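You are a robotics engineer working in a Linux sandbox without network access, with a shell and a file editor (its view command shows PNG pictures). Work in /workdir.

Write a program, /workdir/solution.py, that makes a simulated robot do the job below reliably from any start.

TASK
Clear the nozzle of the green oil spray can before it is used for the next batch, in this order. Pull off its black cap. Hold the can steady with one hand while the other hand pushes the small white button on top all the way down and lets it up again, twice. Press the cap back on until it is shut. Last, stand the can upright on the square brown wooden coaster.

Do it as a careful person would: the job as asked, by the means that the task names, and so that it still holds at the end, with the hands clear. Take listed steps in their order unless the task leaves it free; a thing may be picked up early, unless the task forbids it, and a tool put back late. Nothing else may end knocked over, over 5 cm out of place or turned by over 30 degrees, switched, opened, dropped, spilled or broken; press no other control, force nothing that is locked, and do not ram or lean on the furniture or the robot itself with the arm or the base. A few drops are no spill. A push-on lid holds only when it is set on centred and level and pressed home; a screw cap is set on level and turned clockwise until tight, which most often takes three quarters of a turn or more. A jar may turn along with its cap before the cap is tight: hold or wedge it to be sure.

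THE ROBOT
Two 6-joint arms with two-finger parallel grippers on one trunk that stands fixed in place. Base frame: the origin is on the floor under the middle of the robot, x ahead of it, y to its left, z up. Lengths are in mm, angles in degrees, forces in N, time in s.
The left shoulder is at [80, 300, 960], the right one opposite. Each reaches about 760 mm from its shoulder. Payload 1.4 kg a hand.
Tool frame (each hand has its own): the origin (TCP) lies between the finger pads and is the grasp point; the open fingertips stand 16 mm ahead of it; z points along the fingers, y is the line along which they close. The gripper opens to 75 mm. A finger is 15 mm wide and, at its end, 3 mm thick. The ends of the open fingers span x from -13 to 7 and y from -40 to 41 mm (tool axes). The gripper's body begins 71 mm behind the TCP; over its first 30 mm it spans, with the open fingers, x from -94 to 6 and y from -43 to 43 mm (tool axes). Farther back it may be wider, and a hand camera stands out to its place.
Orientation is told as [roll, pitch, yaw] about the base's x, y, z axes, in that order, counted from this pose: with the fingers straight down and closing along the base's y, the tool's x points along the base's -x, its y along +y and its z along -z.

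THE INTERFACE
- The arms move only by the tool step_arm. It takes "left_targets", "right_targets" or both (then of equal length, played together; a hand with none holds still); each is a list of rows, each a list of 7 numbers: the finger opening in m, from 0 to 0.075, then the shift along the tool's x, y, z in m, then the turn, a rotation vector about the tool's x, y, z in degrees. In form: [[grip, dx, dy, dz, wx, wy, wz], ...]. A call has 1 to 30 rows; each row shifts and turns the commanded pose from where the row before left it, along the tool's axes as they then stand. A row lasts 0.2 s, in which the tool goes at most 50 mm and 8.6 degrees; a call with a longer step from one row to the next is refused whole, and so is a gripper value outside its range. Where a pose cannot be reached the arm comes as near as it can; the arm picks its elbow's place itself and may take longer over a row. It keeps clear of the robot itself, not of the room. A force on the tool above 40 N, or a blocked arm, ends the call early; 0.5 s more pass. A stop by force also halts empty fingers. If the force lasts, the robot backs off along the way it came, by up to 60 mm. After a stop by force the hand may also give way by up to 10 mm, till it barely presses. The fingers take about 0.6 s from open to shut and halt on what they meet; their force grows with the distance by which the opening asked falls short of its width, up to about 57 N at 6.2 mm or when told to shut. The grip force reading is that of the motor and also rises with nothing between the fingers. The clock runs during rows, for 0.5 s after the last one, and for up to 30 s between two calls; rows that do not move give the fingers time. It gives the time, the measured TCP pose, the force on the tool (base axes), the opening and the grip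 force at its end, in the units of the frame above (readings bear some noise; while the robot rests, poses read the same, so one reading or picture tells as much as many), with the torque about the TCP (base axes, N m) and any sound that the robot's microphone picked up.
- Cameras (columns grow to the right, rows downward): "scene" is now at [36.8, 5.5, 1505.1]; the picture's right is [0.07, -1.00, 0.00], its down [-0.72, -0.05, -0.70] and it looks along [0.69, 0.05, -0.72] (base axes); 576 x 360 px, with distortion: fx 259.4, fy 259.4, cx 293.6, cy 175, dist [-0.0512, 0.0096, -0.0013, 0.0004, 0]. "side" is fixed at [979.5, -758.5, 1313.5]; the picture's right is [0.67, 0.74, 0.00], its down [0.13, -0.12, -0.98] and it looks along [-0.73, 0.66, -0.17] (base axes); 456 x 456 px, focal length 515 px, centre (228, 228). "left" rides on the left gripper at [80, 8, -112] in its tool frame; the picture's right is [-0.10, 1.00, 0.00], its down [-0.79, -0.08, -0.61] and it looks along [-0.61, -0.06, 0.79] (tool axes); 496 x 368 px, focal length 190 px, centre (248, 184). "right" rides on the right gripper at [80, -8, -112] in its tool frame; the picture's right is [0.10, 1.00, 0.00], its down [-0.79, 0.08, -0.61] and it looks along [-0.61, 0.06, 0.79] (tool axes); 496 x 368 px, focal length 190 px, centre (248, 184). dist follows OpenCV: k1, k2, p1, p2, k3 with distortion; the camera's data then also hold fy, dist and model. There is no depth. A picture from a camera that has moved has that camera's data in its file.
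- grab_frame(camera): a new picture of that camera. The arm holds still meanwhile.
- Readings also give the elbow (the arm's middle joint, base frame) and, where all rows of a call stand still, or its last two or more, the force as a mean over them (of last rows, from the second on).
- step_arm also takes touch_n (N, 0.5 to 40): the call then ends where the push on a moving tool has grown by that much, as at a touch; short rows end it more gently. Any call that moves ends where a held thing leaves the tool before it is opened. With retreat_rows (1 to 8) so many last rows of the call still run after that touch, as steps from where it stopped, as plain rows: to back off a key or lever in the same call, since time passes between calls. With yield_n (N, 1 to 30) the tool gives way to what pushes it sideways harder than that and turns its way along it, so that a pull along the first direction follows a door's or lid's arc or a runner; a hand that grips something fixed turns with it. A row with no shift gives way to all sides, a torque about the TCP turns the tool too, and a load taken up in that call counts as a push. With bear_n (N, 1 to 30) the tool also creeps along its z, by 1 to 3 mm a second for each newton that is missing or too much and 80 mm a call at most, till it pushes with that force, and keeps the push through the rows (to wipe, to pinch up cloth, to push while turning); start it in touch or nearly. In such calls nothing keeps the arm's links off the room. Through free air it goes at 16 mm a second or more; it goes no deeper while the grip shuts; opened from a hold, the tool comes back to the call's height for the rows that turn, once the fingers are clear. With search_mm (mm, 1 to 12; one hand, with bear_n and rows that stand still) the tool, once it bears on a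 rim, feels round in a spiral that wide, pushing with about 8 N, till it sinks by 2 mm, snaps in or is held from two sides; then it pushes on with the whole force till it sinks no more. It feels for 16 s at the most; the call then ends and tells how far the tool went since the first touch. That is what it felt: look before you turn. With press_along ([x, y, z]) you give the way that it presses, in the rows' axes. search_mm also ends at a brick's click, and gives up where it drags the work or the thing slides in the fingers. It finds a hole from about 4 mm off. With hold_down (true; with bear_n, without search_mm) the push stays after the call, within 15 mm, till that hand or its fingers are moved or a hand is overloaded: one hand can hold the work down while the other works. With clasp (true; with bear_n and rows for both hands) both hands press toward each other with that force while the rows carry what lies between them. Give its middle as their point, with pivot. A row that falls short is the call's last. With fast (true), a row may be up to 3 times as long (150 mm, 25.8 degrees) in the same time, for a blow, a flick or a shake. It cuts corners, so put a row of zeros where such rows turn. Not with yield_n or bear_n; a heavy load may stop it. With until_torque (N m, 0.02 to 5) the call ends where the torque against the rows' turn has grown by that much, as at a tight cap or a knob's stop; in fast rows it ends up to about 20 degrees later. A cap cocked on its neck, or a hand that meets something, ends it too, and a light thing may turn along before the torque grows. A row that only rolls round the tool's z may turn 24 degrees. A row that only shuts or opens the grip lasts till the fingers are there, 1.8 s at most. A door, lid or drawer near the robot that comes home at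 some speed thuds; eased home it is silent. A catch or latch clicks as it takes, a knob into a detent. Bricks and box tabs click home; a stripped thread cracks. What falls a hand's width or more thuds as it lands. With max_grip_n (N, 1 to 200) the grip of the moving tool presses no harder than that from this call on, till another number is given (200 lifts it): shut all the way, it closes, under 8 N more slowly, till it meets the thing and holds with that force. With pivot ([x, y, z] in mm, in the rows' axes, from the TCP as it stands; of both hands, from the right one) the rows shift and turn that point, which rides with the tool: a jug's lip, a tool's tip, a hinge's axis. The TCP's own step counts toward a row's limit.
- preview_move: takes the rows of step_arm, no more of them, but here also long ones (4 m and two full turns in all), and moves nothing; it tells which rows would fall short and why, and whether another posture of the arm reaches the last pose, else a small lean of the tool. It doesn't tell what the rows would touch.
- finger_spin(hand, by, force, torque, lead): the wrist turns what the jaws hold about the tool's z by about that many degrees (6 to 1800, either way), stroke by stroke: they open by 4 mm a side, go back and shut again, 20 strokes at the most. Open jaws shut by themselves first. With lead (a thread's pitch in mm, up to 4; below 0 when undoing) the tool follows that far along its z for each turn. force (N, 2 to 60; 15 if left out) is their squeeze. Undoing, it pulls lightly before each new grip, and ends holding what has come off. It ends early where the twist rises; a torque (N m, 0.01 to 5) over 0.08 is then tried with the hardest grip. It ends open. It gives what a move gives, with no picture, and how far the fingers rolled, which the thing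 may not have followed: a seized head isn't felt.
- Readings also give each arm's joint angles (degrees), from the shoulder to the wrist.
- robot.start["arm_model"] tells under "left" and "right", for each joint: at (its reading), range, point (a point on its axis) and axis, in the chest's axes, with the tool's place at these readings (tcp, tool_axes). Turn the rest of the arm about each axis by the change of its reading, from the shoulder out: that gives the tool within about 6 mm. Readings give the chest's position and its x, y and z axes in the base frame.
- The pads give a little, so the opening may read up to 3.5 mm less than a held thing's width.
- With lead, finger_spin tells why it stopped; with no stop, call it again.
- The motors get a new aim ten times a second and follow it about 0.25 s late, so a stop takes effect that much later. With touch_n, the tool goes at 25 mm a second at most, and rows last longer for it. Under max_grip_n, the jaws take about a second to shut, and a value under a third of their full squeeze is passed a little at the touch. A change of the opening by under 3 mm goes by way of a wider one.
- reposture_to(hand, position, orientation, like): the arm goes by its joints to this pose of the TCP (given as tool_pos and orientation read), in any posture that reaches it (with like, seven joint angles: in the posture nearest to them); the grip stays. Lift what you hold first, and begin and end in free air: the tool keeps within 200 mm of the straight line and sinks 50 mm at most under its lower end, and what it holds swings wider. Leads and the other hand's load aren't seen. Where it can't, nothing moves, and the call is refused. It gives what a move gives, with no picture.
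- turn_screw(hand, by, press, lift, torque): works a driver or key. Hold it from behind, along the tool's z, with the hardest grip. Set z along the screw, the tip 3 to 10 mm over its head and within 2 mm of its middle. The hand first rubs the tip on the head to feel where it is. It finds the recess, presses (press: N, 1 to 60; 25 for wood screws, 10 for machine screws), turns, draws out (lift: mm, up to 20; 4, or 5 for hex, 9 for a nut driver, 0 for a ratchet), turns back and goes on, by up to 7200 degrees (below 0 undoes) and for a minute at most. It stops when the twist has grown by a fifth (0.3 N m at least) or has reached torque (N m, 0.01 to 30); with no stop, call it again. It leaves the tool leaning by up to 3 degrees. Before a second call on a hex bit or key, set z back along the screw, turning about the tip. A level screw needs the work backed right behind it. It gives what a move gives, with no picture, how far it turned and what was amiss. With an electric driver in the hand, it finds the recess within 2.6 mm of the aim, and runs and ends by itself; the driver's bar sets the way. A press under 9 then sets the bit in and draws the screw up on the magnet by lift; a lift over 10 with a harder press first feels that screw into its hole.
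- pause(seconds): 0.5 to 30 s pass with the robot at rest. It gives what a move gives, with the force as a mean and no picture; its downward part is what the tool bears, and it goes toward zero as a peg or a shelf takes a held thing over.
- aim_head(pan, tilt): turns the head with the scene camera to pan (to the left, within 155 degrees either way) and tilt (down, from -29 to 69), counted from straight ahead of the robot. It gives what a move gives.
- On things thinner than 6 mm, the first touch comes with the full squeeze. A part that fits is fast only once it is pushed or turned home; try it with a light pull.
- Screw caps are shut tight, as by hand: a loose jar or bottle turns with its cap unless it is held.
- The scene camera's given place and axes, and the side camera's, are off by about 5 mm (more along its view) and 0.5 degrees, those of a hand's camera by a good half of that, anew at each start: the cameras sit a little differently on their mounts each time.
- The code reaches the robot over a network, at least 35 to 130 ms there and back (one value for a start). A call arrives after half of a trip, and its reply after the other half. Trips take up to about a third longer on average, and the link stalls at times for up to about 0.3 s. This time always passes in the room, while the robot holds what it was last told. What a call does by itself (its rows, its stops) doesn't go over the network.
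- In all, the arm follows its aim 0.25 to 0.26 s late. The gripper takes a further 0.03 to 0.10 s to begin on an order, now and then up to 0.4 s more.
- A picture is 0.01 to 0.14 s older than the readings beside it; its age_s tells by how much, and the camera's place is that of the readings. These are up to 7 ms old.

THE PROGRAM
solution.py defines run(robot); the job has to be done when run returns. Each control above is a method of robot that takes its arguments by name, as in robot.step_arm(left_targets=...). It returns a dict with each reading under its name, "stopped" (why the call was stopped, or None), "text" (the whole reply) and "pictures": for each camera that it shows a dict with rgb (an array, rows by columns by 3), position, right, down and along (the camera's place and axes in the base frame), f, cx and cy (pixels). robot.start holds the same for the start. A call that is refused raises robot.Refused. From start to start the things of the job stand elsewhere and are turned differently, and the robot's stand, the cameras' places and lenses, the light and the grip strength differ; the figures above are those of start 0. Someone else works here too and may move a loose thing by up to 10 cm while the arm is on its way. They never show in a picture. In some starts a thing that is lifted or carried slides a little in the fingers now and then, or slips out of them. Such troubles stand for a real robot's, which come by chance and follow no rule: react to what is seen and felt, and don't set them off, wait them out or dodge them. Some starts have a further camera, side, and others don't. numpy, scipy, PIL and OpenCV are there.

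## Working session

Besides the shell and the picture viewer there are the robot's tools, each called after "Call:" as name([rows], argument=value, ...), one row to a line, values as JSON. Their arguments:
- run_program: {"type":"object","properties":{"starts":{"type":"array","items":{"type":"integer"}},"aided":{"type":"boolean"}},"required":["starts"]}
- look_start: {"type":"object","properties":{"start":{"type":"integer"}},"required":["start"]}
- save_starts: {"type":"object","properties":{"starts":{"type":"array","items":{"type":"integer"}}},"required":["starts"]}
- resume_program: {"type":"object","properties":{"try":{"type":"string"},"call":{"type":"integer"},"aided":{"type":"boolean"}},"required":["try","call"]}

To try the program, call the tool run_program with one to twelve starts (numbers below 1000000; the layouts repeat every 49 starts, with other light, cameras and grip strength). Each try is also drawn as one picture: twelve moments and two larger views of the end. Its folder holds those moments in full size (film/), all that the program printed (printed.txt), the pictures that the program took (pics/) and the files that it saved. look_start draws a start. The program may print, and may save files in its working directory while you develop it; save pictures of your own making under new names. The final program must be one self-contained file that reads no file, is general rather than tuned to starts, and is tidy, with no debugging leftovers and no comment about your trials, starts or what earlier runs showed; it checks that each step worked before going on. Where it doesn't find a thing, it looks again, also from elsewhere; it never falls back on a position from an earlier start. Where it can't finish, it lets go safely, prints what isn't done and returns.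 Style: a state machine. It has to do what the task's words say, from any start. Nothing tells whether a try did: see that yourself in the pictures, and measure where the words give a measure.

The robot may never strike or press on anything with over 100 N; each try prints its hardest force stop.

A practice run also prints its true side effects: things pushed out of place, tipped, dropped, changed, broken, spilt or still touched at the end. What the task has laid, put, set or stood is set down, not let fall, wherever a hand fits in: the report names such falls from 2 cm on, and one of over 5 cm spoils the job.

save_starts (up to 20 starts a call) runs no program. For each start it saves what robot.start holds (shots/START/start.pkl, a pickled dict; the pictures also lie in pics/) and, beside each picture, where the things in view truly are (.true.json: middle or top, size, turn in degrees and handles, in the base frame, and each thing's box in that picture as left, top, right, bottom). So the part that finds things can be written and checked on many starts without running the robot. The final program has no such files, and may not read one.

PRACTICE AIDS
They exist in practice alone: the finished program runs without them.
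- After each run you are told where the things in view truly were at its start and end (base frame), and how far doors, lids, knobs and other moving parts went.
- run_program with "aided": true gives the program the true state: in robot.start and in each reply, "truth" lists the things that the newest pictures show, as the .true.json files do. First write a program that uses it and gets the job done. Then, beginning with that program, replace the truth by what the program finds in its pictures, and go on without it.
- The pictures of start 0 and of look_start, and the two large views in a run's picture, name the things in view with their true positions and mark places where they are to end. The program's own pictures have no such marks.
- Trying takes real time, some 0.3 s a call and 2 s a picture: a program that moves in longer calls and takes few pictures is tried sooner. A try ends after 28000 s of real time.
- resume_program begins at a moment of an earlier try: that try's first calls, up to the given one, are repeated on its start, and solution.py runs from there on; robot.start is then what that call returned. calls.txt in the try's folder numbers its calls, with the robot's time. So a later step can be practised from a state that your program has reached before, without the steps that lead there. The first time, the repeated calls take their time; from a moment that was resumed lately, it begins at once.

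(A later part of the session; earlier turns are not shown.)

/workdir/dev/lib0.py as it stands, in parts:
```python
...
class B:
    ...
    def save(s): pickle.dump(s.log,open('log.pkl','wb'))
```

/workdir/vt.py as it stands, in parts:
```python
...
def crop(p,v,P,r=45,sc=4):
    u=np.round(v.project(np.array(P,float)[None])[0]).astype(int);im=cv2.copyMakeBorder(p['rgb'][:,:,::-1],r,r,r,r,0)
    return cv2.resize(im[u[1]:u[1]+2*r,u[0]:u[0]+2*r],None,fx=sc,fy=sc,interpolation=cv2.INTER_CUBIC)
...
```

Call:
run_program(starts=[572,573,574,575,576,577,578,579,580,581,582,583])

```text
start 572: the program ran to its end; ended at 261 s after 211 calls; force stops 0; side effects: none; picture: runs/065_start572/film.png
truly, at the start (base frame, mm): oil spray can middle [570.0, 131.0, 1016.0], turned -77.0 degrees; wooden coaster middle [621.0, -31.0, 944.0], turned -53.0 degrees; spray can cap middle [570.0, 131.0, 1104.0], turned -77.0 degrees; left baking cupboard door middle [468.0, 232.0, 525.0], turned to 0.0 degrees (shut 0.0, open 108.0); right baking cupboard door middle [468.0, -196.0, 525.0], turned to 0.0 degrees (shut 0.0, open 108.0); sponge middle [700.0, -475.0, 926.0]
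truly, at the end (base frame, mm): oil spray can middle [621.0, -27.0, 1025.0], turned -61.0 degrees; wooden coaster middle [621.0, -31.0, 944.0], turned -53.0 degrees; spray can cap middle [621.0, -27.0, 1113.0], turned -63.0 degrees; sponge middle [700.0, -475.0, 926.0]; measuring jug middle [765.0, -290.0, 1012.0], turned -70.0 degrees
truly, parts that move: left baking cupboard door turns from 0 (shut) to 108 (open) degrees: 0 at the start, 0 to 0 on the way, 0 at the end; right baking cupboard door turns from 0 (shut) to 108 (open) degrees: 0 at the start, 0 to 0 on the way, 0 at the end; kitchen scale tare button slides from 0 (shut) to 2 (open) mm: -0 at the start, -0 to -0 on the way, -0 at the end; spray button slides from 0 (shut) to 3 (open) mm: -0 at the start, -0 to 2.5 on the way, -0 at the end; kettle switch turns from 0 (shut) to 14 (open) degrees: 0 at the start, 0 to 0 on the way, 0 at the end
Done.

start 573: the program ran to its end; ended at 291 s after 255 calls; force stops 0; side effects: none; picture: runs/065_start573/film.png
truly, at the start (base frame, mm): oil spray can middle [491.0, 101.0, 1016.0], turned 40.0 degrees; wooden coaster middle [503.0, -242.0, 944.0], turned 101.0 degrees; spray can cap middle [491.0, 101.0, 1104.0], turned 40.0 degrees; right baking cupboard door middle [468.0, -396.0, 525.0], turned to 0.0 degrees (shut 0.0, open 108.0)
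truly, at the end (base frame, mm): oil spray can middle [502.0, -241.0, 1025.0], turned 54.0 degrees; spray button middle [501.0, -241.0, 1110.0], slid to -0.0 (shut 0.0, open 3.0); wooden coaster middle [504.0, -242.0, 944.0], turned 101.0 degrees; spray can cap middle [501.0, -241.0, 1113.0], turned 67.0 degrees
truly, parts that move: right baking cupboard door turns from 0 (shut) to 108 (open) degrees: 0 at the start, 0 to 0 on the way, 0 at the end; spray button slides from 0 (shut) to 3 (open) mm: -0 at the start, -0 to 3 on the way, -0 at the end
Done.

start 574: the program ran to its end; ended at 274 s after 225 calls; force stops 0; side effects: none; picture: runs/065_start574/film.png
truly, at the start (base frame, mm): oil spray can middle [584.0, 125.0, 1016.0], turned 115.0 degrees; wooden coaster middle [519.0, -67.0, 944.0], turned 50.0 degrees; spray can cap middle [584.0, 125.0, 1104.0], turned 115.0 degrees; sponge middle [650.0, -525.0, 926.0]
truly, at the end (base frame, mm): oil spray can middle [520.0, -68.0, 1025.0], turned 130.0 degrees; wooden coaster middle [519.0, -67.0, 944.0], turned 50.0 degrees; spray can cap middle [520.0, -68.0, 1113.0], turned 129.0 degrees; measuring jug middle [715.0, -340.0, 1012.0], turned -70.0 degrees; sponge middle [650.0, -525.0, 926.0]
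truly, parts that move: kitchen scale tare button slides from 0 (shut) to 2 (open) mm: -0 at the start, -0 to -0 on the way, -0 at the end; spray button slides from 0 (shut) to 3 (open) mm: -0 at the start, -0 to 2.9 on the way, -0 at the end
Done.

start 575: the program ran to its end; ended at 284 s after 217 calls; force stops 0; side effects: none; picture: runs/065_start575/film.png
truly, at the start (base frame, mm): oil spray can middle [466.0, -35.0, 1016.0], turned 9.0 degrees; wooden coaster middle [429.0, -278.0, 944.0], turned 130.0 degrees; spray can cap middle [466.0, -35.0, 1104.0], turned 9.0 degrees
truly, at the end (base frame, mm): oil spray can middle [432.0, -287.0, 1025.0], turned 25.0 degrees; wooden coaster middle [429.0, -278.0, 944.0], turned 130.0 degrees; spray can cap middle [432.0, -287.0, 1113.0], turned 23.0 degrees
truly, parts that move: spray button slides from 0 (shut) to 3 (open) mm: -0 at the start, -0 to 2.8 on the way, -0 at the end; top drawer slides from 0 (shut) to 615 (open) mm: 0 at the start, 0 to 0 on the way, 0 at the end
Done.

start 576: the program ran to its end; ended at 256 s after 218 calls; force stops 0; side effects: none; picture: runs/065_start576/film.png
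truly, at the start (base frame, mm): oil spray can middle [544.0, 194.0, 1016.0], turned -20.0 degrees; wooden coaster middle [577.0, -154.0, 944.0], turned 83.0 degrees; spray can cap middle [544.0, 194.0, 1104.0], turned -20.0 degrees
truly, at the end (base frame, mm): oil spray can middle [581.0, -151.0, 1025.0], turned -6.0 degrees; spray button middle [581.0, -151.0, 1110.0], slid to -0.0 (shut 0.0, open 3.0); wooden coaster middle [577.0, -154.0, 944.0], turned 83.0 degrees; spray can cap middle [581.0, -151.0, 1113.0], turned -8.0 degrees; measuring jug middle [715.0, -440.0, 1012.0], turned -70.0 degrees
truly, parts that move: spray button slides from 0 (shut) to 3 (open) mm: -0 at the start, -0 to 2.9 on the way, -0 at the end; kitchen scale tare button slides from 0 (shut) to 2 (open) mm: -0 at the start, -0 to -0 on the way, -0 at the end
Done.

start 577: the program ran to its end; ended at 501 s after 437 calls; force stops 0; side effects: oil spray/cap on the floor; picture: runs/065_start577/film.png
truly, at the start (base frame, mm): oil spray can middle [604.0, 97.0, 1016.0], turned -136.0 degrees; wooden coaster middle [650.0, -102.0, 944.0], turned -149.0 degrees; spray can cap middle [604.0, 97.0, 1104.0], turned -136.0 degrees; right baking cupboard door middle [568.0, -396.0, 525.0], turned to 0.0 degrees (shut 0.0, open 108.0)
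truly, at the end (base frame, mm): oil spray can middle [535.0, 92.0, 1016.0], turned -83.0 degrees; spray button middle [535.0, 92.0, 1101.0], slid to -0.0 (shut 0.0, open 3.0); wooden coaster middle [650.0, -102.0, 944.0], turned -149.0 degrees
truly, parts that move: right baking cupboard door turns from 0 (shut) to 108 (open) degrees: 0 at the start, 0 to 0 on the way, 0 at the end; spray button slides from 0 (shut) to 3 (open) mm: -0 at the start, -0 to 3 on the way, -0 at the end; top drawer slides from 0 (shut) to 615 (open) mm: 0 at the start, 0 to 0 on the way, 0 at the end
Setback: the right hand does not see what it is after
Setback: the cap is not to be seen
Setback: the cap is not to be seen
Setback: the cap is not to be seen
Setback: the cap is not to be seen
Setback: the cap is not to be seen
Setback: the cap is not to be seen
Not done: shutting the cap, standing the can on the coaster

start 578: the program ran to its end; ended at 269 s after 221 calls; force stops 0; side effects: none; picture: runs/065_start578/film.png
truly, at the start (base frame, mm): oil spray can middle [618.0, 242.0, 1016.0], turned -138.0 degrees; wooden coaster middle [646.0, -144.0, 944.0], turned 48.0 degrees; spray can cap middle [618.0, 242.0, 1104.0], turned -138.0 degrees; right baking cupboard door middle [518.0, -246.0, 525.0], turned to 0.0 degrees (shut 0.0, open 108.0); left baking cupboard door middle [518.0, 182.0, 525.0], turned to 0.0 degrees (shut 0.0, open 108.0)
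truly, at the end (base frame, mm): oil spray can middle [647.0, -151.0, 1025.0], turned -137.0 degrees; wooden coaster middle [646.0, -144.0, 944.0], turned 48.0 degrees; spray can cap middle [647.0, -151.0, 1113.0], turned -140.0 degrees
truly, parts that move: right baking cupboard door turns from 0 (shut) to 108 (open) degrees: 0 at the start, 0 to 0 on the way, 0 at the end; left baking cupboard door turns from 0 (shut) to 108 (open) degrees: 0 at the start, 0 to 0 on the way, 0 at the end; spray button slides from 0 (shut) to 3 (open) mm: -0 at the start, -0 to 2.7 on the way, -0 at the end
Done.

start 579: the program ran to its end; ended at 303 s after 250 calls; force stops 0; side effects: none; picture: runs/065_start579/film.png
truly, at the start (base frame, mm): oil spray can middle [577.0, -93.0, 1016.0], turned 97.0 degrees; wooden coaster middle [544.0, -254.0, 944.0], turned -39.0 degrees
truly, at the end (base frame, mm): oil spray can middle [551.0, -251.0, 1025.0], turned 128.0 degrees; wooden coaster middle [545.0, -254.0, 944.0], turned -39.0 degrees; spray can cap middle [551.0, -251.0, 1113.0], turned 137.0 degrees; measuring jug middle [715.0, -540.0, 1012.0], turned -70.0 degrees
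truly, parts that move: kitchen scale tare button slides from 0 (shut) to 2 (open) mm: -0 at the start, -0 to -0 on the way, -0 at the end; spray button slides from 0 (shut) to 3 (open) mm: -0 at the start, -0 to 3 on the way, -0 at the end; top drawer slides from 0 (shut) to 615 (open) mm: 0 at the start, 0 to 0 on the way, 0 at the end; kettle switch turns from 0 (shut) to 14 (open) degrees: 0 at the start, 0 to 0 on the way, 0 at the end
Done.

start 580: the program ran to its end; ended at 246 s after 202 calls; force stops 0; side effects: none; picture: runs/065_start580/film.png
truly, at the start (base frame, mm): oil spray can middle [493.0, 50.0, 1016.0], turned -12.0 degrees; wooden coaster middle [535.0, -188.0, 944.0], turned -148.0 degrees; spray can cap middle [493.0, 50.0, 1104.0], turned -12.0 degrees; right baking cupboard door middle [468.0, -396.0, 525.0], turned to 0.0 degrees (shut 0.0, open 108.0)
truly, at the end (base frame, mm): oil spray can middle [532.0, -183.0, 1025.0], turned 4.0 degrees; wooden coaster middle [535.0, -188.0, 944.0], turned -148.0 degrees; spray can cap middle [532.0, -183.0, 1113.0], turned 3.0 degrees
truly, parts that move: right baking cupboard door turns from 0 (shut) to 108 (open) degrees: 0 at the start, 0 to 0 on the way, 0 at the end; spray button slides from 0 (shut) to 3 (open) mm: -0 at the start, -0 to 2.6 on the way, -0 at the end; top drawer slides from 0 (shut) to 615 (open) mm: 0 at the start, 0 to 0 on the way, 0 at the end
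Done.

start 581: the program ran to its end; ended at 260 s after 205 calls; force stops 0; side effects: none; picture: runs/065_start581/film.png
truly, at the start (base frame, mm): oil spray can middle [526.0, 163.0, 1016.0], turned -9.0 degrees; wooden coaster middle [520.0, -124.0, 944.0], turned -120.0 degrees; spray can cap middle [526.0, 163.0, 1104.0], turned -9.0 degrees; sponge middle [650.0, -525.0, 926.0]
truly, at the end (base frame, mm): oil spray can middle [519.0, -126.0, 1025.0], turned 5.0 degrees; wooden coaster middle [520.0, -124.0, 944.0], turned -120.0 degrees; spray can cap middle [519.0, -126.0, 1113.0], turned 1.0 degrees; measuring jug middle [715.0, -340.0, 1012.0], turned -70.0 degrees; sponge middle [650.0, -525.0, 926.0]
truly, parts that move: kitchen scale tare button slides from 0 (shut) to 2 (open) mm: -0 at the start, -0 to -0 on the way, -0 at the end; spray button slides from 0 (shut) to 3 (open) mm: -0 at the start, -0 to 3 on the way, -0 at the end
Done.

start 582: the program ran to its end; ended at 265 s after 217 calls; force stops 0; side effects: none; picture: runs/065_start582/film.png
truly, at the start (base frame, mm): oil spray can middle [554.0, 192.0, 1016.0], turned -23.0 degrees; wooden coaster middle [567.0, -167.0, 944.0], turned -28.0 degrees; spray can cap middle [554.0, 192.0, 1104.0], turned -23.0 degrees
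truly, at the end (base frame, mm): oil spray can middle [560.0, -160.0, 1025.0], turned 8.0 degrees; wooden coaster middle [567.0, -167.0, 944.0], turned -28.0 degrees; spray can cap middle [560.0, -160.0, 1113.0], turned 9.0 degrees; measuring jug middle [715.0, -440.0, 1012.0], turned -70.0 degrees
truly, parts that move: kitchen scale tare button slides from 0 (shut) to 2 (open) mm: -0 at the start, -0 to -0 on the way, -0 at the end; spray button slides from 0 (shut) to 3 (open) mm: -0 at the start, -0 to 3 on the way, -0 at the end
Done.

start 583: the program ran to its end; ended at 262 s after 208 calls; force stops 0; side effects: none; picture: runs/065_start583/film.png
truly, at the start (base frame, mm): oil spray can middle [599.0, 103.0, 1016.0], turned 66.0 degrees; wooden coaster middle [427.0, -152.0, 944.0], turned -59.0 degrees; spray can cap middle [599.0, 103.0, 1104.0], turned 66.0 degrees
truly, at the end (base frame, mm): oil spray can middle [416.0, -153.0, 1025.0], turned 86.0 degrees; wooden coaster middle [427.0, -152.0, 944.0], turned -59.0 degrees; spray can cap middle [416.0, -153.0, 1113.0], turned 88.0 degrees; measuring jug middle [715.0, -440.0, 1012.0], turned -70.0 degrees
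truly, parts that move: kitchen scale tare button slides from 0 (shut) to 2 (open) mm: -0 at the start, -0 to -0 on the way, -0 at the end; spray button slides from 0 (shut) to 3 (open) mm: -0 at the start, -0 to 3 on the way, -0 at the end
Done.
```

```bash
cd /workdir && ls runs | tail -15 && cat runs/065_start577/printed.txt && cat runs/065_start577/calls.txt | head -120 && cmp solution.py solution_v7_final.py && wc -l solution.py src/*.py
```

```text
064_start525
064_start530
064_start570
065_start572
065_start573
065_start574
065_start575
065_start576
065_start577
065_start578
065_start579
065_start580
065_start581
065_start582
065_start583
Setback: the right hand does not see what it is after
Setback: the cap is not to be seen
Setback: the cap is not to be seen
Setback: the cap is not to be seen
Setback: the cap is not to be seen
Setback: the cap is not to be seen
Setback: the cap is not to be seen
Not done: shutting the cap, standing the can on the coaster
1 1.8 s step_arm
2 5.3 s step_arm
3 7.1 s step_arm
4 10.7 s step_arm
5 11.9 s aim_head
6 12.0 s grab_frame
7 15.8 s step_arm
8 15.8 s grab_frame
9 18.6 s step_arm
10 19.4 s step_arm
11 19.4 s grab_frame
12 21.5 s step_arm
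13 22.2 s step_arm
14 22.3 s grab_frame
15 24.3 s step_arm
16 24.4 s grab_frame
17 26.2 s step_arm
18 27.4 s step_arm
19 27.4 s grab_frame
20 29.2 s step_arm
21 30.2 s step_arm
22 31.4 s step_arm
23 32.1 s step_arm
24 32.2 s grab_frame
25 33.6 s step_arm
26 35.1 s step_arm
27 36.1 s step_arm
28 37.0 s step_arm
29 38.2 s step_arm
30 40.1 s step_arm
31 41.4 s step_arm
32 42.3 s step_arm
33 42.4 s grab_frame
34 45.1 s step_arm
35 45.8 s step_arm
36 45.9 s grab_frame
37 47.7 s step_arm
38 47.8 s grab_frame
39 49.3 s step_arm
40 50.1 s step_arm
41 50.8 s step_arm
42 50.9 s grab_frame
43 52.5 s step_arm
44 53.5 s step_arm
45 53.5 s grab_frame
46 55.9 s step_arm
47 58.9 s step_arm
48 58.9 s grab_frame
49 61.8 s step_arm
50 62.6 s step_arm
51 62.7 s grab_frame
52 64.3 s step_arm
53 65.0 s step_arm
54 65.9 s step_arm
55 65.9 s grab_frame
56 68.2 s step_arm
57 71.2 s step_arm
58 73.0 s step_arm
59 73.8 s step_arm
60 73.8 s grab_frame
61 76.0 s step_arm
62 79.8 s step_arm
63 79.8 s grab_frame
64 81.3 s step_arm
65 82.1 s step_arm
66 83.4 s step_arm
67 83.5 s grab_frame
68 84.7 s step_arm
69 86.3 s step_arm
70 87.0 s step_arm
71 87.8 s step_arm
72 88.9 s step_arm
73 90.7 s step_arm
74 90.7 s grab_frame
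75 93.8 s step_arm
76 95.1 s step_arm
77 98.7 s step_arm
78 98.8 s grab_frame
79 100.8 s step_arm
80 101.8 s step_arm
81 101.9 s grab_frame
82 103.5 s step_arm
83 104.2 s step_arm
84 104.3 s grab_frame
85 105.8 s step_arm
86 109.0 s step_arm
87 110.8 s step_arm
88 111.9 s step_arm
89 112.7 s step_arm
90 112.7 s grab_frame
91 114.5 s step_arm
92 115.2 s step_arm
93 116.0 s step_arm
94 116.7 s step_arm
95 116.8 s grab_frame
96 118.4 s step_arm
97 121.8 s step_arm
98 123.5 s step_arm
99 124.7 s step_arm
100 125.4 s step_arm
101 126.2 s step_arm
102 126.9 s step_arm
103 127.7 s step_arm
104 129.1 s step_arm
105 131.0 s step_arm
106 132.2 s step_arm
107 135.7 s step_arm
108 135.8 s grab_frame
109 138.4 s step_arm
110 138.4 s grab_frame
111 140.9 s step_arm
112 141.8 s step_arm
113 141.9 s grab_frame
114 143.6 s step_arm
115 144.3 s step_arm
116 144.4 s grab_frame
117 146.0 s step_arm
118 146.8 s step_arm
119 147.5 s step_arm
120 148.3 s step_arm
  1132 solution.py
    89 src/a_head.py
   345 src/b_vision.py
   224 src/c_arm.py
   474 src/d_job.py
    71 src/z_dev.py
  2335 total
```

View /workdir/runs/065_start577/film.png

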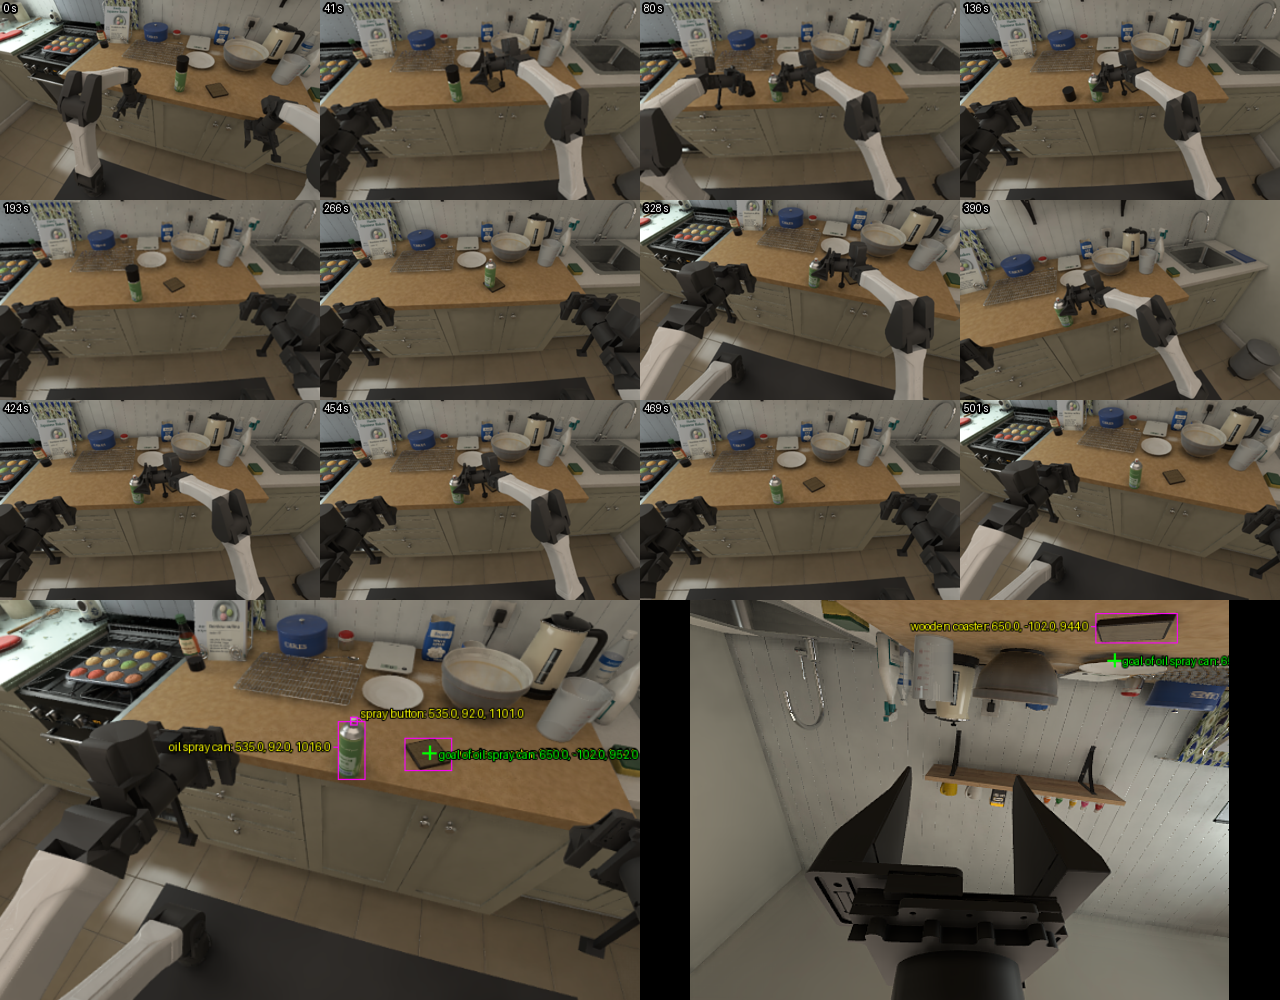

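```bash
cd /workdir && sed -n 120,260p runs/065_start577/calls.txt | tr '\n' ';'; echo; ls runs/065_start577/pics | grep png | tr '\n' ' '; cat src/d_job.py
```

```text
120 148.3 s step_arm;121 148.3 s grab_frame;122 149.8 s step_arm;123 151.3 s step_arm;124 151.4 s grab_frame;125 152.7 s step_arm;126 156.4 s step_arm;127 156.4 s grab_frame;128 156.8 s grab_frame;129 158.6 s step_arm;130 160.3 s step_arm;131 161.1 s step_arm;132 161.8 s step_arm;133 162.8 s step_arm;134 164.3 s step_arm;135 165.1 s step_arm;136 165.1 s grab_frame;137 166.5 s step_arm;138 167.2 s step_arm;139 168.0 s step_arm;140 168.8 s step_arm;141 170.5 s step_arm;142 173.7 s step_arm;143 174.8 s step_arm;144 175.6 s step_arm;145 176.8 s step_arm;146 178.7 s step_arm;147 179.9 s step_arm;148 182.8 s step_arm;149 183.6 s step_arm;150 185.1 s step_arm;151 187.1 s step_arm;152 188.2 s step_arm;153 192.6 s step_arm;154 192.7 s grab_frame;155 196.6 s step_arm;156 196.6 s grab_frame;157 199.7 s step_arm;158 200.4 s step_arm;159 200.5 s grab_frame;160 202.7 s step_arm;161 203.5 s step_arm;162 203.5 s grab_frame;163 205.4 s step_arm;164 206.1 s step_arm;165 206.9 s step_arm;166 207.6 s step_arm;167 207.7 s grab_frame;168 209.1 s step_arm;169 210.1 s step_arm;170 211.2 s step_arm;171 211.9 s step_arm;172 211.9 s grab_frame;173 213.4 s step_arm;174 214.2 s step_arm;175 214.9 s step_arm;176 215.7 s step_arm;177 215.8 s grab_frame;178 217.7 s step_arm;179 218.7 s step_arm;180 218.7 s grab_frame;181 220.4 s step_arm;182 221.6 s step_arm;183 222.7 s step_arm;184 223.9 s step_arm;185 223.9 s grab_frame;186 225.3 s step_arm;187 225.3 s grab_frame;188 227.3 s step_arm;189 227.4 s grab_frame;190 229.2 s step_arm;191 230.4 s step_arm;192 230.4 s grab_frame;193 232.2 s step_arm;194 233.1 s step_arm;195 234.1 s step_arm;196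 235.2 s step_arm;197 235.3 s grab_frame;198 237.1 s step_arm;199 237.1 s grab_frame;200 239.9 s step_arm;201 239.9 s grab_frame;202 243.5 s step_arm;203 244.8 s step_arm;204 245.6 s step_arm;205 245.6 s grab_frame;206 246.7 s step_arm;207 246.8 s grab_frame;208 250.0 s step_arm;209 250.1 s grab_frame;210 255.6 s step_arm;211 256.6 s step_arm;212 257.5 s step_arm;213 258.7 s step_arm;214 259.4 s step_arm;215 260.4 s step_arm;216 262.3 s step_arm;217 263.5 s step_arm;218 266.2 s step_arm;219 266.3 s grab_frame;220 269.4 s step_arm;221 269.5 s grab_frame;222 271.2 s step_arm;223 273.0 s step_arm;224 273.7 s step_arm;225 273.8 s grab_frame;226 276.0 s step_arm;227 276.7 s step_arm;228 276.8 s grab_frame;229 278.3 s step_arm;230 279.1 s step_arm;231 279.8 s step_arm;232 280.6 s step_arm;233 280.6 s grab_frame;234 282.0 s step_arm;235 283.1 s step_arm;236 283.2 s grab_frame;237 284.4 s step_arm;238 284.4 s grab_frame;239 286.2 s step_arm;240 287.4 s step_arm;241 287.4 s grab_frame;242 288.8 s step_arm;243 290.0 s step_arm;244 291.1 s step_arm;245 291.2 s grab_frame;246 292.8 s step_arm;247 292.8 s grab_frame;248 294.0 s step_arm;249 294.9 s step_arm;250 295.7 s step_arm;251 296.8 s step_arm;252 298.0 s step_arm;253 299.1 s step_arm;254 299.9 s step_arm;255 299.9 s grab_frame;256 301.1 s step_arm;257 302.7 s step_arm;258 303.6 s step_arm;259 304.4 s step_arm;260 305.5 s step_arm;
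000_left.png 000_right.png 000_scene.png 000_side.png 008_scene.png 010_right.png 014_right.png 017_right.png 020_right.png 023_right.png 029_right.png 040_right.png 043_right.png 046_right.png 050_right.png 054_right.png 058_left.png 061_left.png 066_left.png 072_left.png 076_left.png 080_left.png 088_left.png 093_left.png 097_left.png 100_left.png 107_left.png 113_left.png 128_scene.png 130_left.png 133_left.png 137_left.png 142_left.png 146_left.png 149_left.png 150_left.png 159_left.png 180_scene.png 182_right.png 185_right.png 189_right.png 194_right.png 199_right.png 205_right.png 208_right.png 213_right.png 215_right.png 218_right.png 221_right.png 226_right.png 228_right.png 231_right.png 235_scene.png 237_right.png 239_right.png 250_scene.png 252_right.png 256_right.png 259_right.png 265_right.png 268_right.png 270_right.png 273_right.png 277_right.png 279_right.png 288_right.png 298_right.png 302_right.png 307_right.png 311_right.png 315_right.png 317_scene.png 319_scene.png 321_scene.png 330_scene.png 332_right.png 335_right.png 337_right.png 341_right.png 343_scene.png 345_scene.png 347_scene.png 356_scene.png 358_right.png 361_right.png 366_right.png 369_right.png 371_right.png 373_scene.png 375_scene.png 377_scene.png 386_scene.png 388_right.png 391_right.png 393_right.png 398_right.png 403_right.png 405_scene.png 407_scene.png 409_scene.png 418_scene.png 420_right.png 423_right.png 425_right.png 429_right.png 431_scene.png 433_scene.png 435_scene.png 444_scene.png 446_right.png 449_right.png 454_right.png 458_right.png 460_scene.png 462_scene.png 464_scene.png 

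# ---------------------------------------------------------------- the job

# How a hand takes a thing: the tool point's height on its axis, how far short of the axis, the pitch.
Grasp = namedtuple("Grasp", "height short pitch")
HOLD_GRASP = Grasp(96.0, 7.0, 10.0)  # low enough to keep off the cap, pitched to keep the camera off the counter
CARRY_GRASP = Grasp(92.0, 6.0, 12.0)  # low and shallow, to keep the fingers off the cap
CAP_GRASP = Grasp(48.0, 7.0, 28.0)  # high enough to keep off the other hand's fingers
SEATED_CAP_GRASP = CAP_GRASP._replace(height=CAP_SEAT + CAP_GRASP.height)
ON_BUTTON = Grasp(BUTTON_TOP + 7.0, 0.0, 12.0)
FROM_AFAR, FROM_NEAR = (144, 86, 41, 0), (90, 35, 0)  # the distances at which a hand stops to look

# The hands work face to face at a spot near the counter's edge, where both are at their stiffest.
BRING_AZIMUTH, BUTTON_AZIMUTH, PARK_AZIMUTH = 75.0, -67.0, -45.0
HOLD_AZIMUTHS, CAP_AZIMUTHS = (100.0, 97.0, 94.0, 90.0), (-65.0, -61.0, -57.0, -53.0, -50.0)  # the best first
SPOT_TO_CAP_PLACE = np.array([5.0, 135.0, 0.0])
CAN_WEIGHT = 2.6
CARRY_HEIGHT, CLEAR_OF_COASTER = 11.0, 22.0  # low, since a can that falls much farther topples
CARRY_STEP = 35.0
CLEAR_OF_BUTTON = 52.0
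PAST_SEAT = 2.0  # a cap set on short of the middle cocks toward the hand
CAP_PULLS, CAP_PUSHES = (11, 14, 18, 23, 28), (20, 25, 30)
PRESSES = 2
MOST_STEPS, MOST_SETBACKS = 60, 6


def grasp_pose(thing, grasp, azimuth, standoff=0.0):
    level = turn_onto(UP, thing.up)
    R = level @ side_axes(azimuth, grasp.pitch)
    return Pose(thing.at(grasp.height) - grasp.short * level @ heading(azimuth) - standoff * R[:, 2], R)


def swung(pose, about, to, angle):
    """The pose, turned about the upright through one point and moved with it to another."""
    spin = turn(np.radians(angle) * UP)
    return Pose(to + spin @ (pose.p - about), spin @ pose.R)


def level_distance(a, b):
    return float(np.linalg.norm((a - b)[:2]))


def first_in_reach(hand, azimuths, pose_for, room):
    """The first of the azimuths whose pose leaves the joints this much room, or else the last."""
    return next((azimuth for azimuth in azimuths if hand.arm.margin(pose_for(azimuth)) >= room), azimuths[-1])


def sight(hand, pieces, guess, height, spread, good_score=0.45, most_lean=13):
    """Where the hand's camera sees a round thing that should be near the guess.

    The spread is the doubt about the guess: sideways, along the axis, and in its lean.
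    A fit that is not good has to hold its own against a wider search.
    """
    view = hand.look()
    thing, score = RoundFit(view, pieces, guess, height, spread, most_lean).solve()
    if score < good_score:
        wider = RoundFit(view, pieces, guess, height, np.maximum(spread, (16, 16, 5)), most_lean).solve()
        thing, score = max((thing, score), wider, key=lambda fit: fit[1])
    if score < min(good_score, 0.37):
        raise Setback(f"the {hand.name} hand does not see what it is after")
    return thing


def close_in(hand, pieces, thing, grasp, azimuth, standoffs, raised=0.0):
    """Steers the hand up to a thing by its own camera; gives the thing as last seen."""
    def goal(standoff):
        return grasp_pose(thing, grasp, azimuth, standoff).shifted(raised * UP)

    if len(standoffs) > 3 and hand.arm.margin(goal(standoffs[0]).shifted(30 * UP)) < 10:
        standoffs = standoffs[1:]
    hand.reach(goal(standoffs[0]).shifted((30 - raised) * UP), within=5)
    spread = (14, 14, 4)
    for standoff in standoffs[1:]:
        thing = sight(hand, pieces, thing, grasp.height, spread)
        spread = (8, 5, 2.5)
        way, ahead = goal(standoff).p - hand.pose.p, goal(standoff).R[:, 2]
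        if abs(way @ goal(standoff).R[:, 1]) > 8:
            hand.move(goal(standoff + way @ ahead), STEADY)
        hand.reach(goal(standoff), STEADY, within=3 if standoff else 1.5)
    for _ in range(3):
        thing = sight(hand, pieces, thing, grasp.height, (5, 3, 2))
        if np.linalg.norm(goal(0).p - hand.pose.p) < 3 and angle_between(goal(0).R[:, 1], hand.pose.R[:, 1]) < 2:
            break
        hand.reach(goal(0), SLOW)
    return thing


class Load:
    """A thing in a hand. Poses are given as for the first grip; a slide in the fingers is made up for."""

    def __init__(self, hand, pieces, thing, grasp, azimuth, standoffs, weight=0.0):
        self.hand, self.pieces, self.height, self.weight = hand, pieces, grasp.height, weight
        self.thing = close_in(hand, pieces, thing, grasp, azimuth, standoffs)
        hand.set_grip(0)
        if not hand.holding:
            raise Setback(f"the {hand.name} hand closed to {hand.width:.0f} mm")
        self.taken_at = hand.pose
        self.first = self.now = self.thing.seen_from(self.taken_at)

    def facing(self, azimuth, place):
        """The hand at a place, turned to an azimuth, with the thing as upright as it stood."""
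        return swung(self.taken_at, self.taken_at.p, place, azimuth - azimuth_of(self.taken_at.R[:, 2]))

    def corrected(self, pose):
        R = pose.R @ turn_onto(self.now.up, self.first.up)
        return Pose(pose.p + pose.R @ self.first.foot - R @ self.now.foot, R)

    def seat(self):
        """Looks at how the thing sits in the fingers. If it has slid, then most likely downward."""
        hand = self.hand
        if not hand.holding:
            raise Setback(f"the {hand.name} hand has lost its load")
        guess = Axis(self.now.at(-15), self.now.up).carried_by(hand.pose)
        return sight(hand, self.pieces, guess, self.height, (3, 14, 3), 0.32, 45).seen_from(hand.pose)

    def has_slid(self):
        seen = self.seat()
        shift = seen.at(self.height) - self.now.at(self.height)
        slid = abs(shift @ self.now.up) > 8 or np.linalg.norm(shift) > 14 or angle_between(seen.up, self.now.up) > 8
        if slid:
            self.now = seen
        return slid

    def measure_foot(self):
        """Looks where the foot lies in the hand. Its lean is better known from how it stood, unless it has turned."""
        seen = self.seat()
        self.now = seen if angle_between(seen.up, self.now.up) > 8 else Axis(seen.foot, self.now.up)

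    def carry(self, pose, speed=STEADY, within=3.0, look=True, trim=None):
        """Moves the thing. A hand that ends up high may have been relieved of it, and looks in any case."""
        hand = self.hand
        for _ in range(3):
            hand.move(self.corrected(pose), speed, upward(self.weight), trim)
            look = look or not hand.holding or hand.pose.p[2] > hand.aim.p[2] + 5
            if not (look and self.has_slid()):
                break
        hand.settle(self.corrected(pose), within)

    def lift(self, height):
        """Lifts off without the upward trim that made up for friction on the way in."""
        self.carry(self.taken_at.shifted(height * UP), SLOW, within=4, trim=self.hand.trim * [1, 1, 0, 1, 1, 1])

    def lower(self, pose):
        """Lowers the thing till its stand bears it, and lets go."""
        self.hand.move(self.corrected(pose).shifted(-4 * UP), SLOW / 2)
        self.hand.move(force=upward(-1.0))
        self.hand.let_go()

    def set_down(self, pose):
        self.carry(pose.shifted(10 * UP), SLOW, within=2.0)
        self.lower(pose)

    def set_down_here(self):
        here = self.hand.pose
        self.lower(self.facing(azimuth_of(here.R[:, 2]), np.append(here.p[:2], self.taken_at.p[2])))


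class Job:
    """The state machine. Each state does one step, checks it, and names the next state."""

    def __init__(self, robot):
        self.body = Body(robot)
        self.left, self.right = self.body.left, self.body.right
        self.edge = self.can = self.coaster = self.cap_place = None  # as the head sees them
        self.can_for_left = None  # as the left hand sees it
        self.cap_azimuth = None
        self.doubted_places = []
        self.carried_can = self.carried_cap = None
        self.capped, self.presses, self.shut, self.placed = True, 0, False, False
        self.setbacks = 0

    # -- things that several states do

    @property
    def can_pieces(self):
        return CAPPED_CAN if self.capped else CAN_BODY

    @staticmethod
    def home(hand):
        """Beside the hand's shoulder, clear of the work and of the head's view."""
        place = np.array([335.0, 1.1 * hand.arm.base[1], 1110.0])
        return Pose(place, side_axes(hand.arm.radial(place), 15))

    def go_home(self, hand):
        if hand.pose.p[2] < COUNTER_Z:
            hand.move(Pose(np.array([min(hand.aim.p[0], 300), hand.aim.p[1], 1015]), hand.aim.R))
        hand.move(self.home(hand), force=NO_FORCE, trim=np.zeros(6))

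    def withdraw(self, hand):
        hand.let_go()
        if np.linalg.norm(hand.pose.p - self.home(hand).p) > 40:
            hand.back_off(78)
            hand.step_toward(25 * UP)
            self.go_home(hand)

    def locate(self):
        """Finds the counter's edge, the coaster and the can from the head, and whether the cap is on, and straight."""
        for view in self.body.look_around():
            bare, bare_score = find_can(view, capped=False)
            coaster, coaster_score = find_coaster(view, bare.foot)
            stand = COUNTER_Z + COASTER_HEIGHT * (level_distance(bare.foot, coaster) < 55)
            can, can_score = find_can(view, True, stand)
            straight = can_score > max(0.45, 0.85 * bare_score)
            edge, edge_score = find_edge(view)
            if (straight or bare_score > 0.5) and coaster_score > 0.22 and edge_score > 0.1:
                self.can, self.coaster, self.edge = can if straight else bare, coaster, edge
                self.capped = straight or black_top(view, bare.foot[None])[0] > 0.55
                self.shut = self.shut and straight
                return
        raise Setback("the can or the coaster is not to be seen")

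    def work_spot(self):
        spots = [np.array([self.edge + 62, y, COUNTER_Z]) for y in (100, 120, 140, 160, 180)]
        return next((spot for spot in spots if level_distance(spot, self.coaster) > 115), spots[-1])

    @staticmethod
    def can_azimuth(hand, place, wish):
        """The azimuth nearest to the wish, up to 20 degrees off the radial, and the room that it leaves."""
        radial = hand.arm.radial(place)
        for lean in (20, 10, 0):
            azimuth = float(np.clip(np.clip(wish, radial - lean, radial + lean), -62, 62))
            a_little_beyond = grasp_pose(Axis(place + CLEAR_OF_COASTER * UP, UP), CARRY_GRASP, azimuth, -20)
            room = hand.arm.margin(a_little_beyond)
            if room > 20:
                break
        return azimuth, room

    def carry_can(self, hand, azimuth, place, end_azimuth):
        """Carries the can to above a place in short, low steps; gives the pose to set it down."""
        load = self.carried_can = Load(hand, self.can_pieces, self.can, CARRY_GRASP, azimuth, FROM_AFAR, CAN_WEIGHT)
        middle = load.taken_at.p + CARRY_GRASP.short * heading(azimuth)
        if level_distance(middle, self.can.foot) > 38:  # moved since the head saw it
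            self.can = Axis(np.append(middle[:2], self.can.foot[2]), UP)
        way = place - self.can.foot
        for share in np.linspace(0, 1, 2 + int(np.linalg.norm(way) / CARRY_STEP)):
            to_coaster = level_distance(self.can.foot + share * way, self.coaster)
            lift = COUNTER_Z + (CLEAR_OF_COASTER if to_coaster < 135 else CARRY_HEIGHT) - self.can.foot[2]
            if share == 0:
                load.lift(lift)
            else:
                over = middle + share * way * [1, 1, 0] + lift * UP
                load.carry(swung(load.taken_at, middle, over, share * (end_azimuth - azimuth)),
                           within=5, look=70 < to_coaster < 135)
        return swung(load.taken_at, middle, middle + way, end_azimuth - azimuth)

    def coaster_seems_gone(self):
        """Looks for the coaster under the carried can. The hand may hide it, so each place is doubted only once."""
        if any(level_distance(place, self.coaster) < 15 for place in self.doubted_places):
            return False
        self.doubted_places.append(self.coaster)
        return level_distance(find_coaster(self.body.look("scene"), self.coaster)[0], self.coaster) > 30

    def set_can_down(self, pose, place):
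        self.carried_can.set_down(pose)
        self.carried_can, self.can = None, Axis(place, UP)

    def over_can(self, gap, standoff=0.0):
        """The left hand's pose with the held cap as upright as it was taken, this far above its seat.

        Higher up, the hand tips back: that spares reach and lifts the cap's far rim over the button.
        """
        cap, ahead = self.carried_cap, heading(self.cap_azimuth)
        level = cap.corrected(cap.facing(self.cap_azimuth, cap.taken_at.p)).R
        R = turn(np.radians(np.interp(gap, (30, CLEAR_OF_BUTTON), (0, 12))) * np.cross(ahead, UP)) @ level
        return Pose(self.can_for_left.at(CAP_SEAT + gap) - R @ cap.now.foot + (PAST_SEAT - standoff) * ahead, R)

    def parking(self):
        """The left hand's pose with the held cap standing on the counter beside the can."""
        cap = self.carried_cap
        seat = cap.first.carried_by(cap.taken_at)
        foot = self.can_for_left.at(CAP_SEAT) + SPOT_TO_CAP_PLACE - CAP_SEAT * seat.up
        return swung(cap.taken_at, seat.foot, foot, PARK_AZIMUTH - azimuth_of(cap.taken_at.R[:, 2]))

    def left_is_over_can(self):
        return level_distance(self.left.pose.p, self.can_for_left.at(CAP_SEAT)) < 70

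    # -- the states

    def get_ready(self):
        self.go_home(self.right)
        self.go_home(self.left)
        return self.survey

    def survey(self):
        self.locate()
        sounds = self.body.listen()
        self.shut = self.shut and sounds.rfind("pop") <= sounds.rfind("snap")
        if self.shut:
            self.placed = level_distance(self.can.foot, self.coaster) < 12
            return None if self.placed else self.stand_can
        return self.bring_can if level_distance(self.can.foot, self.work_spot()) > 25 else self.hold_can

    def bring_can(self):
        hand, spot, end_azimuth = self.right, self.work_spot(), BRING_AZIMUTH
        azimuth, room = self.can_azimuth(hand, self.can.foot, end_azimuth)
        if room < 15 and self.can.foot[1] > 0:
            hand, end_azimuth = self.left, self.left.arm.radial(spot)
            azimuth, room = self.can_azimuth(hand, self.can.foot, end_azimuth)
        self.set_can_down(self.carry_can(hand, azimuth, spot, end_azimuth), spot)
        if hand is self.left:
            self.withdraw(hand)
        else:
            hand.back_off(78)
        return self.hold_can

    def hold_can(self):
        can = self.can_for_left = self.can
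        self.cap_azimuth = first_in_reach(
            self.left, CAP_AZIMUTHS, lambda azimuth: grasp_pose(can, SEATED_CAP_GRASP, azimuth).shifted(70 * UP), 0)
        beyond = Axis(can.at(30) + 15 * heading(0), UP)
        hold_azimuth = first_in_reach(
            self.right, HOLD_AZIMUTHS, lambda azimuth: grasp_pose(beyond, HOLD_GRASP, azimuth, FROM_NEAR[0]), 13)
        Load(self.right, self.can_pieces, can, HOLD_GRASP, hold_azimuth, FROM_NEAR)
        if self.capped:
            return self.pull_cap
        return self.press_button if self.presses < PRESSES else self.fetch_cap

    def pull_cap(self):
        left, right = self.left, self.right
        cap = Load(left, CAPPED_CAN, self.can_for_left, SEATED_CAP_GRASP, self.cap_azimuth, FROM_NEAR)
        self.can_for_left, self.cap_place = cap.thing, self.can.foot + SPOT_TO_CAP_PLACE
        cap.pieces, cap.height = LOOSE_CAP, CAP_GRASP.height
        cap.first = cap.now = Axis(cap.first.at(CAP_SEAT), cap.first.up)
        for pull in CAP_PULLS:
            self.body.play({left: left.pulse(upward(pull), upward(7)), right: right.pulse(upward(-pull), upward(-7))})
            if left.pose.p[2] > cap.taken_at.p[2] + 20:
                break
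        else:
            raise Setback("the cap does not come off")
        if not left.holding:
            raise Setback("the fingers slid off the cap")
        self.capped, self.carried_cap = False, cap
        self.body.play({left: left.path(self.over_can(CLEAR_OF_BUTTON), force=NO_FORCE, count=6),
                        right: right.path(force=NO_FORCE, count=6)})
        return self.park_cap

    def park_cap(self):
        left, cap, parked = self.left, self.carried_cap, self.parking()
        self.cap_place = self.can.foot + SPOT_TO_CAP_PLACE
        if self.left_is_over_can():
            left.reach(self.over_can(CLEAR_OF_BUTTON), STEADY, within=4)
            if cap.has_slid():
                left.reach(self.over_can(CLEAR_OF_BUTTON), STEADY, within=4)
            left.move(self.over_can(CLEAR_OF_BUTTON, 80), STEADY)
        cap.carry(parked.shifted(30 * UP))
        cap.set_down(parked)
        self.carried_cap = None
        left.back_off(60)
        sight(left, LOOSE_CAP, cap.first.carried_by(parked), CAP_GRASP.height, (8, 6, 3))
        self.go_home(left)
        return self.press_button if self.presses < PRESSES else self.fetch_cap

    def press_button(self):
        left = self.left
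        left.set_grip(0)
        standoffs = (70, 30, 0)
        while self.presses < PRESSES:
            self.can_for_left = close_in(left, CAN_BODY, self.can_for_left, ON_BUTTON, BUTTON_AZIMUTH, standoffs, 15)
            above, standoffs = left.aim, (0,)
            left.move(above.shifted(-15 * UP), SLOW)
            self.body.listen()
            give = np.linalg.norm(left.arm.straining(left.aim, upward(-10)).p - left.aim.p) / 10
            self.body.play({left: left.pulse(upward(-24), upward(-min(15, 82 / give)))})
            clicked = "click" in self.body.listen()
            left.move(force=NO_FORCE)
            left.reach(above, SLOW, within=3)
            if not (clicked and self.right.holding):
                raise Setback("the button did not click")
            self.presses += 1
        self.withdraw(left)
        return self.fetch_cap

    def fetch_cap(self):
        for view in self.body.look_around():
            cap, score = find_cap(view, self.cap_place)
            if score > 0.5:
                self.cap_place, radial = cap.foot, self.left.arm.radial(cap.foot)
                azimuth = np.clip(azimuth_of(self.can.foot - cap.foot), radial - 35, radial + 35)
                self.carried_cap = Load(self.left, LOOSE_CAP, cap, CAP_GRASP, azimuth, FROM_AFAR)
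                self.carried_cap.carry(self.carried_cap.taken_at.shifted(25 * UP), SLOW)
                return self.shut_cap
        raise Setback("the cap is not to be seen")

    def shut_cap(self):
        left, cap = self.left, self.carried_cap
        left.reach(self.over_can(30, 85), STEADY, within=5)
        cap.measure_foot()
        self.can_for_left = sight(left, CAN_BODY, self.can_for_left, LABEL_TOP, (7, 5, 2))
        left.reach(self.over_can(CLEAR_OF_BUTTON, 70), STEADY, within=4)
        left.reach(self.over_can(CLEAR_OF_BUTTON), STEADY, within=4)
        left.reach(self.over_can(24), SLOW, within=3)
        self.can_for_left = sight(left, CAN_BODY, self.can_for_left, LABEL_TOP, (5, 4, 2), 0.38)
        left.reach(self.over_can(16), SLOW)
        left.move(self.over_can(0), SLOW / 2)
        self.body.listen()
        for push in CAP_PUSHES:
            self.body.play({left: left.pulse(upward(-push), upward(-5))})
            left.move(force=NO_FORCE)
            if "snap" in self.body.listen():
                self.capped, self.shut, self.carried_cap = True, True, None
                return self.let_go
        raise Setback("the cap did not snap shut")

    def let_go(self):
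        self.withdraw(self.left)
        self.withdraw(self.right)
        return self.survey

    def stand_can(self):
        hand = self.right
        end_azimuth, _ = self.can_azimuth(hand, self.coaster, hand.arm.radial(self.can.foot))
        azimuth, _ = self.can_azimuth(hand, self.can.foot, end_azimuth)
        place = self.coaster + COASTER_HEIGHT * UP
        pose = self.carry_can(hand, azimuth, place, end_azimuth)
        if self.coaster_seems_gone():
            self.carried_can.carry(self.carried_can.taken_at.shifted(CLEAR_OF_COASTER * UP))
            raise Setback("the coaster is no longer where it was")
        self.set_can_down(pose, place)
        self.withdraw(hand)
        return self.survey

    def recover(self):
        """Puts down what the hands carry, so that the job can go on from a fresh look."""
        can, self.carried_can = self.carried_can, None
        if can and can.hand.holding:
            can.set_down_here()
        self.left.relax()
        self.right.relax()
        if self.carried_cap and self.left.holding:
            return self.park_cap
        self.carried_cap = None
        return self.let_go

    def leave_cap(self):
        """The last resort with the cap in hand: sets it down beside the can by feel alone."""
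        if self.left_is_over_can():
            self.left.move(self.over_can(CLEAR_OF_BUTTON), STEADY)
            self.left.move(self.over_can(CLEAR_OF_BUTTON, 80), STEADY)
        self.left.move(self.carried_cap.corrected(self.parking()).shifted(25 * UP), STEADY)
        self.carried_cap.lower(self.parking())

    # -- the machine

    def attempt(self, state):
        try:
            return state()
        except (Setback, self.body.robot.Refused) as setback:
            print("Setback:", setback)
            self.setbacks += 1
            return self.recover

    def give_up(self):
        if self.attempt(self.recover) == self.park_cap:
            self.attempt(self.leave_cap)
        self.attempt(lambda: self.withdraw(self.left))
        self.attempt(lambda: self.withdraw(self.right))

    def run(self):
        state = self.get_ready
        for _ in range(MOST_STEPS):
            state = self.attempt(state)
            if state is None or self.setbacks > MOST_SETBACKS:
                break
        if state:
            self.give_up()
        steps = {"pressing the button twice": self.presses == PRESSES, "shutting the cap": self.shut,
                 "standing the can on the coaster": self.placed}
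        undone = [step for step, done in steps.items() if not done]
        print("Not done: " + ", ".join(undone) if undone else "Done.")


def run(robot):
    Job(robot).run()
```

```bash
cd /workdir && python -c "
from PIL import Image, ImageDraw
names='128_scene 130_left 133_left 137_left 142_left 146_left 149_left 150_left 159_left 180_scene 182_right 185_right'.split()
W,H=496,368
im=Image.new('RGB',(W*4,H*3))
for i,n in enumerate(names):
    p=Image.open(f'runs/065_start577/pics/{n}.png').convert('RGB')
    if 'scene' in n:
        p=p.crop((170,60,420,245)).resize((W,H))
    else: p=p.rotate(180)
    ImageDraw.Draw(p).text((5,5),n,fill='yellow')
    im.paste(p,((i%4)*W,(i//4)*H))
im.save('/tmp/m1.png')
names='189_right 194_right 199_right 205_right 208_right 213_right 215_right 218_right 221_right 226_right 228_right 231_right 235_scene 237_right 239_right 250_scene'.split()
im=Image.new('RGB',(W*4,H*4))
for i,n in enumerate(names):
    p=Image.open(f'runs/065_start577/pics/{n}.png').convert('RGB')
    if 'scene' in n:
        p=p.crop((170,60,420,245)).resize((W,H))
    else: p=p.rotate(180)
    ImageDraw.Draw(p).text((5,5),n,fill='yellow')
    im.paste(p,((i%4)*W,(i//4)*H))
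im.save('/tmp/m2.png')
"
```

```text
(no output)
```

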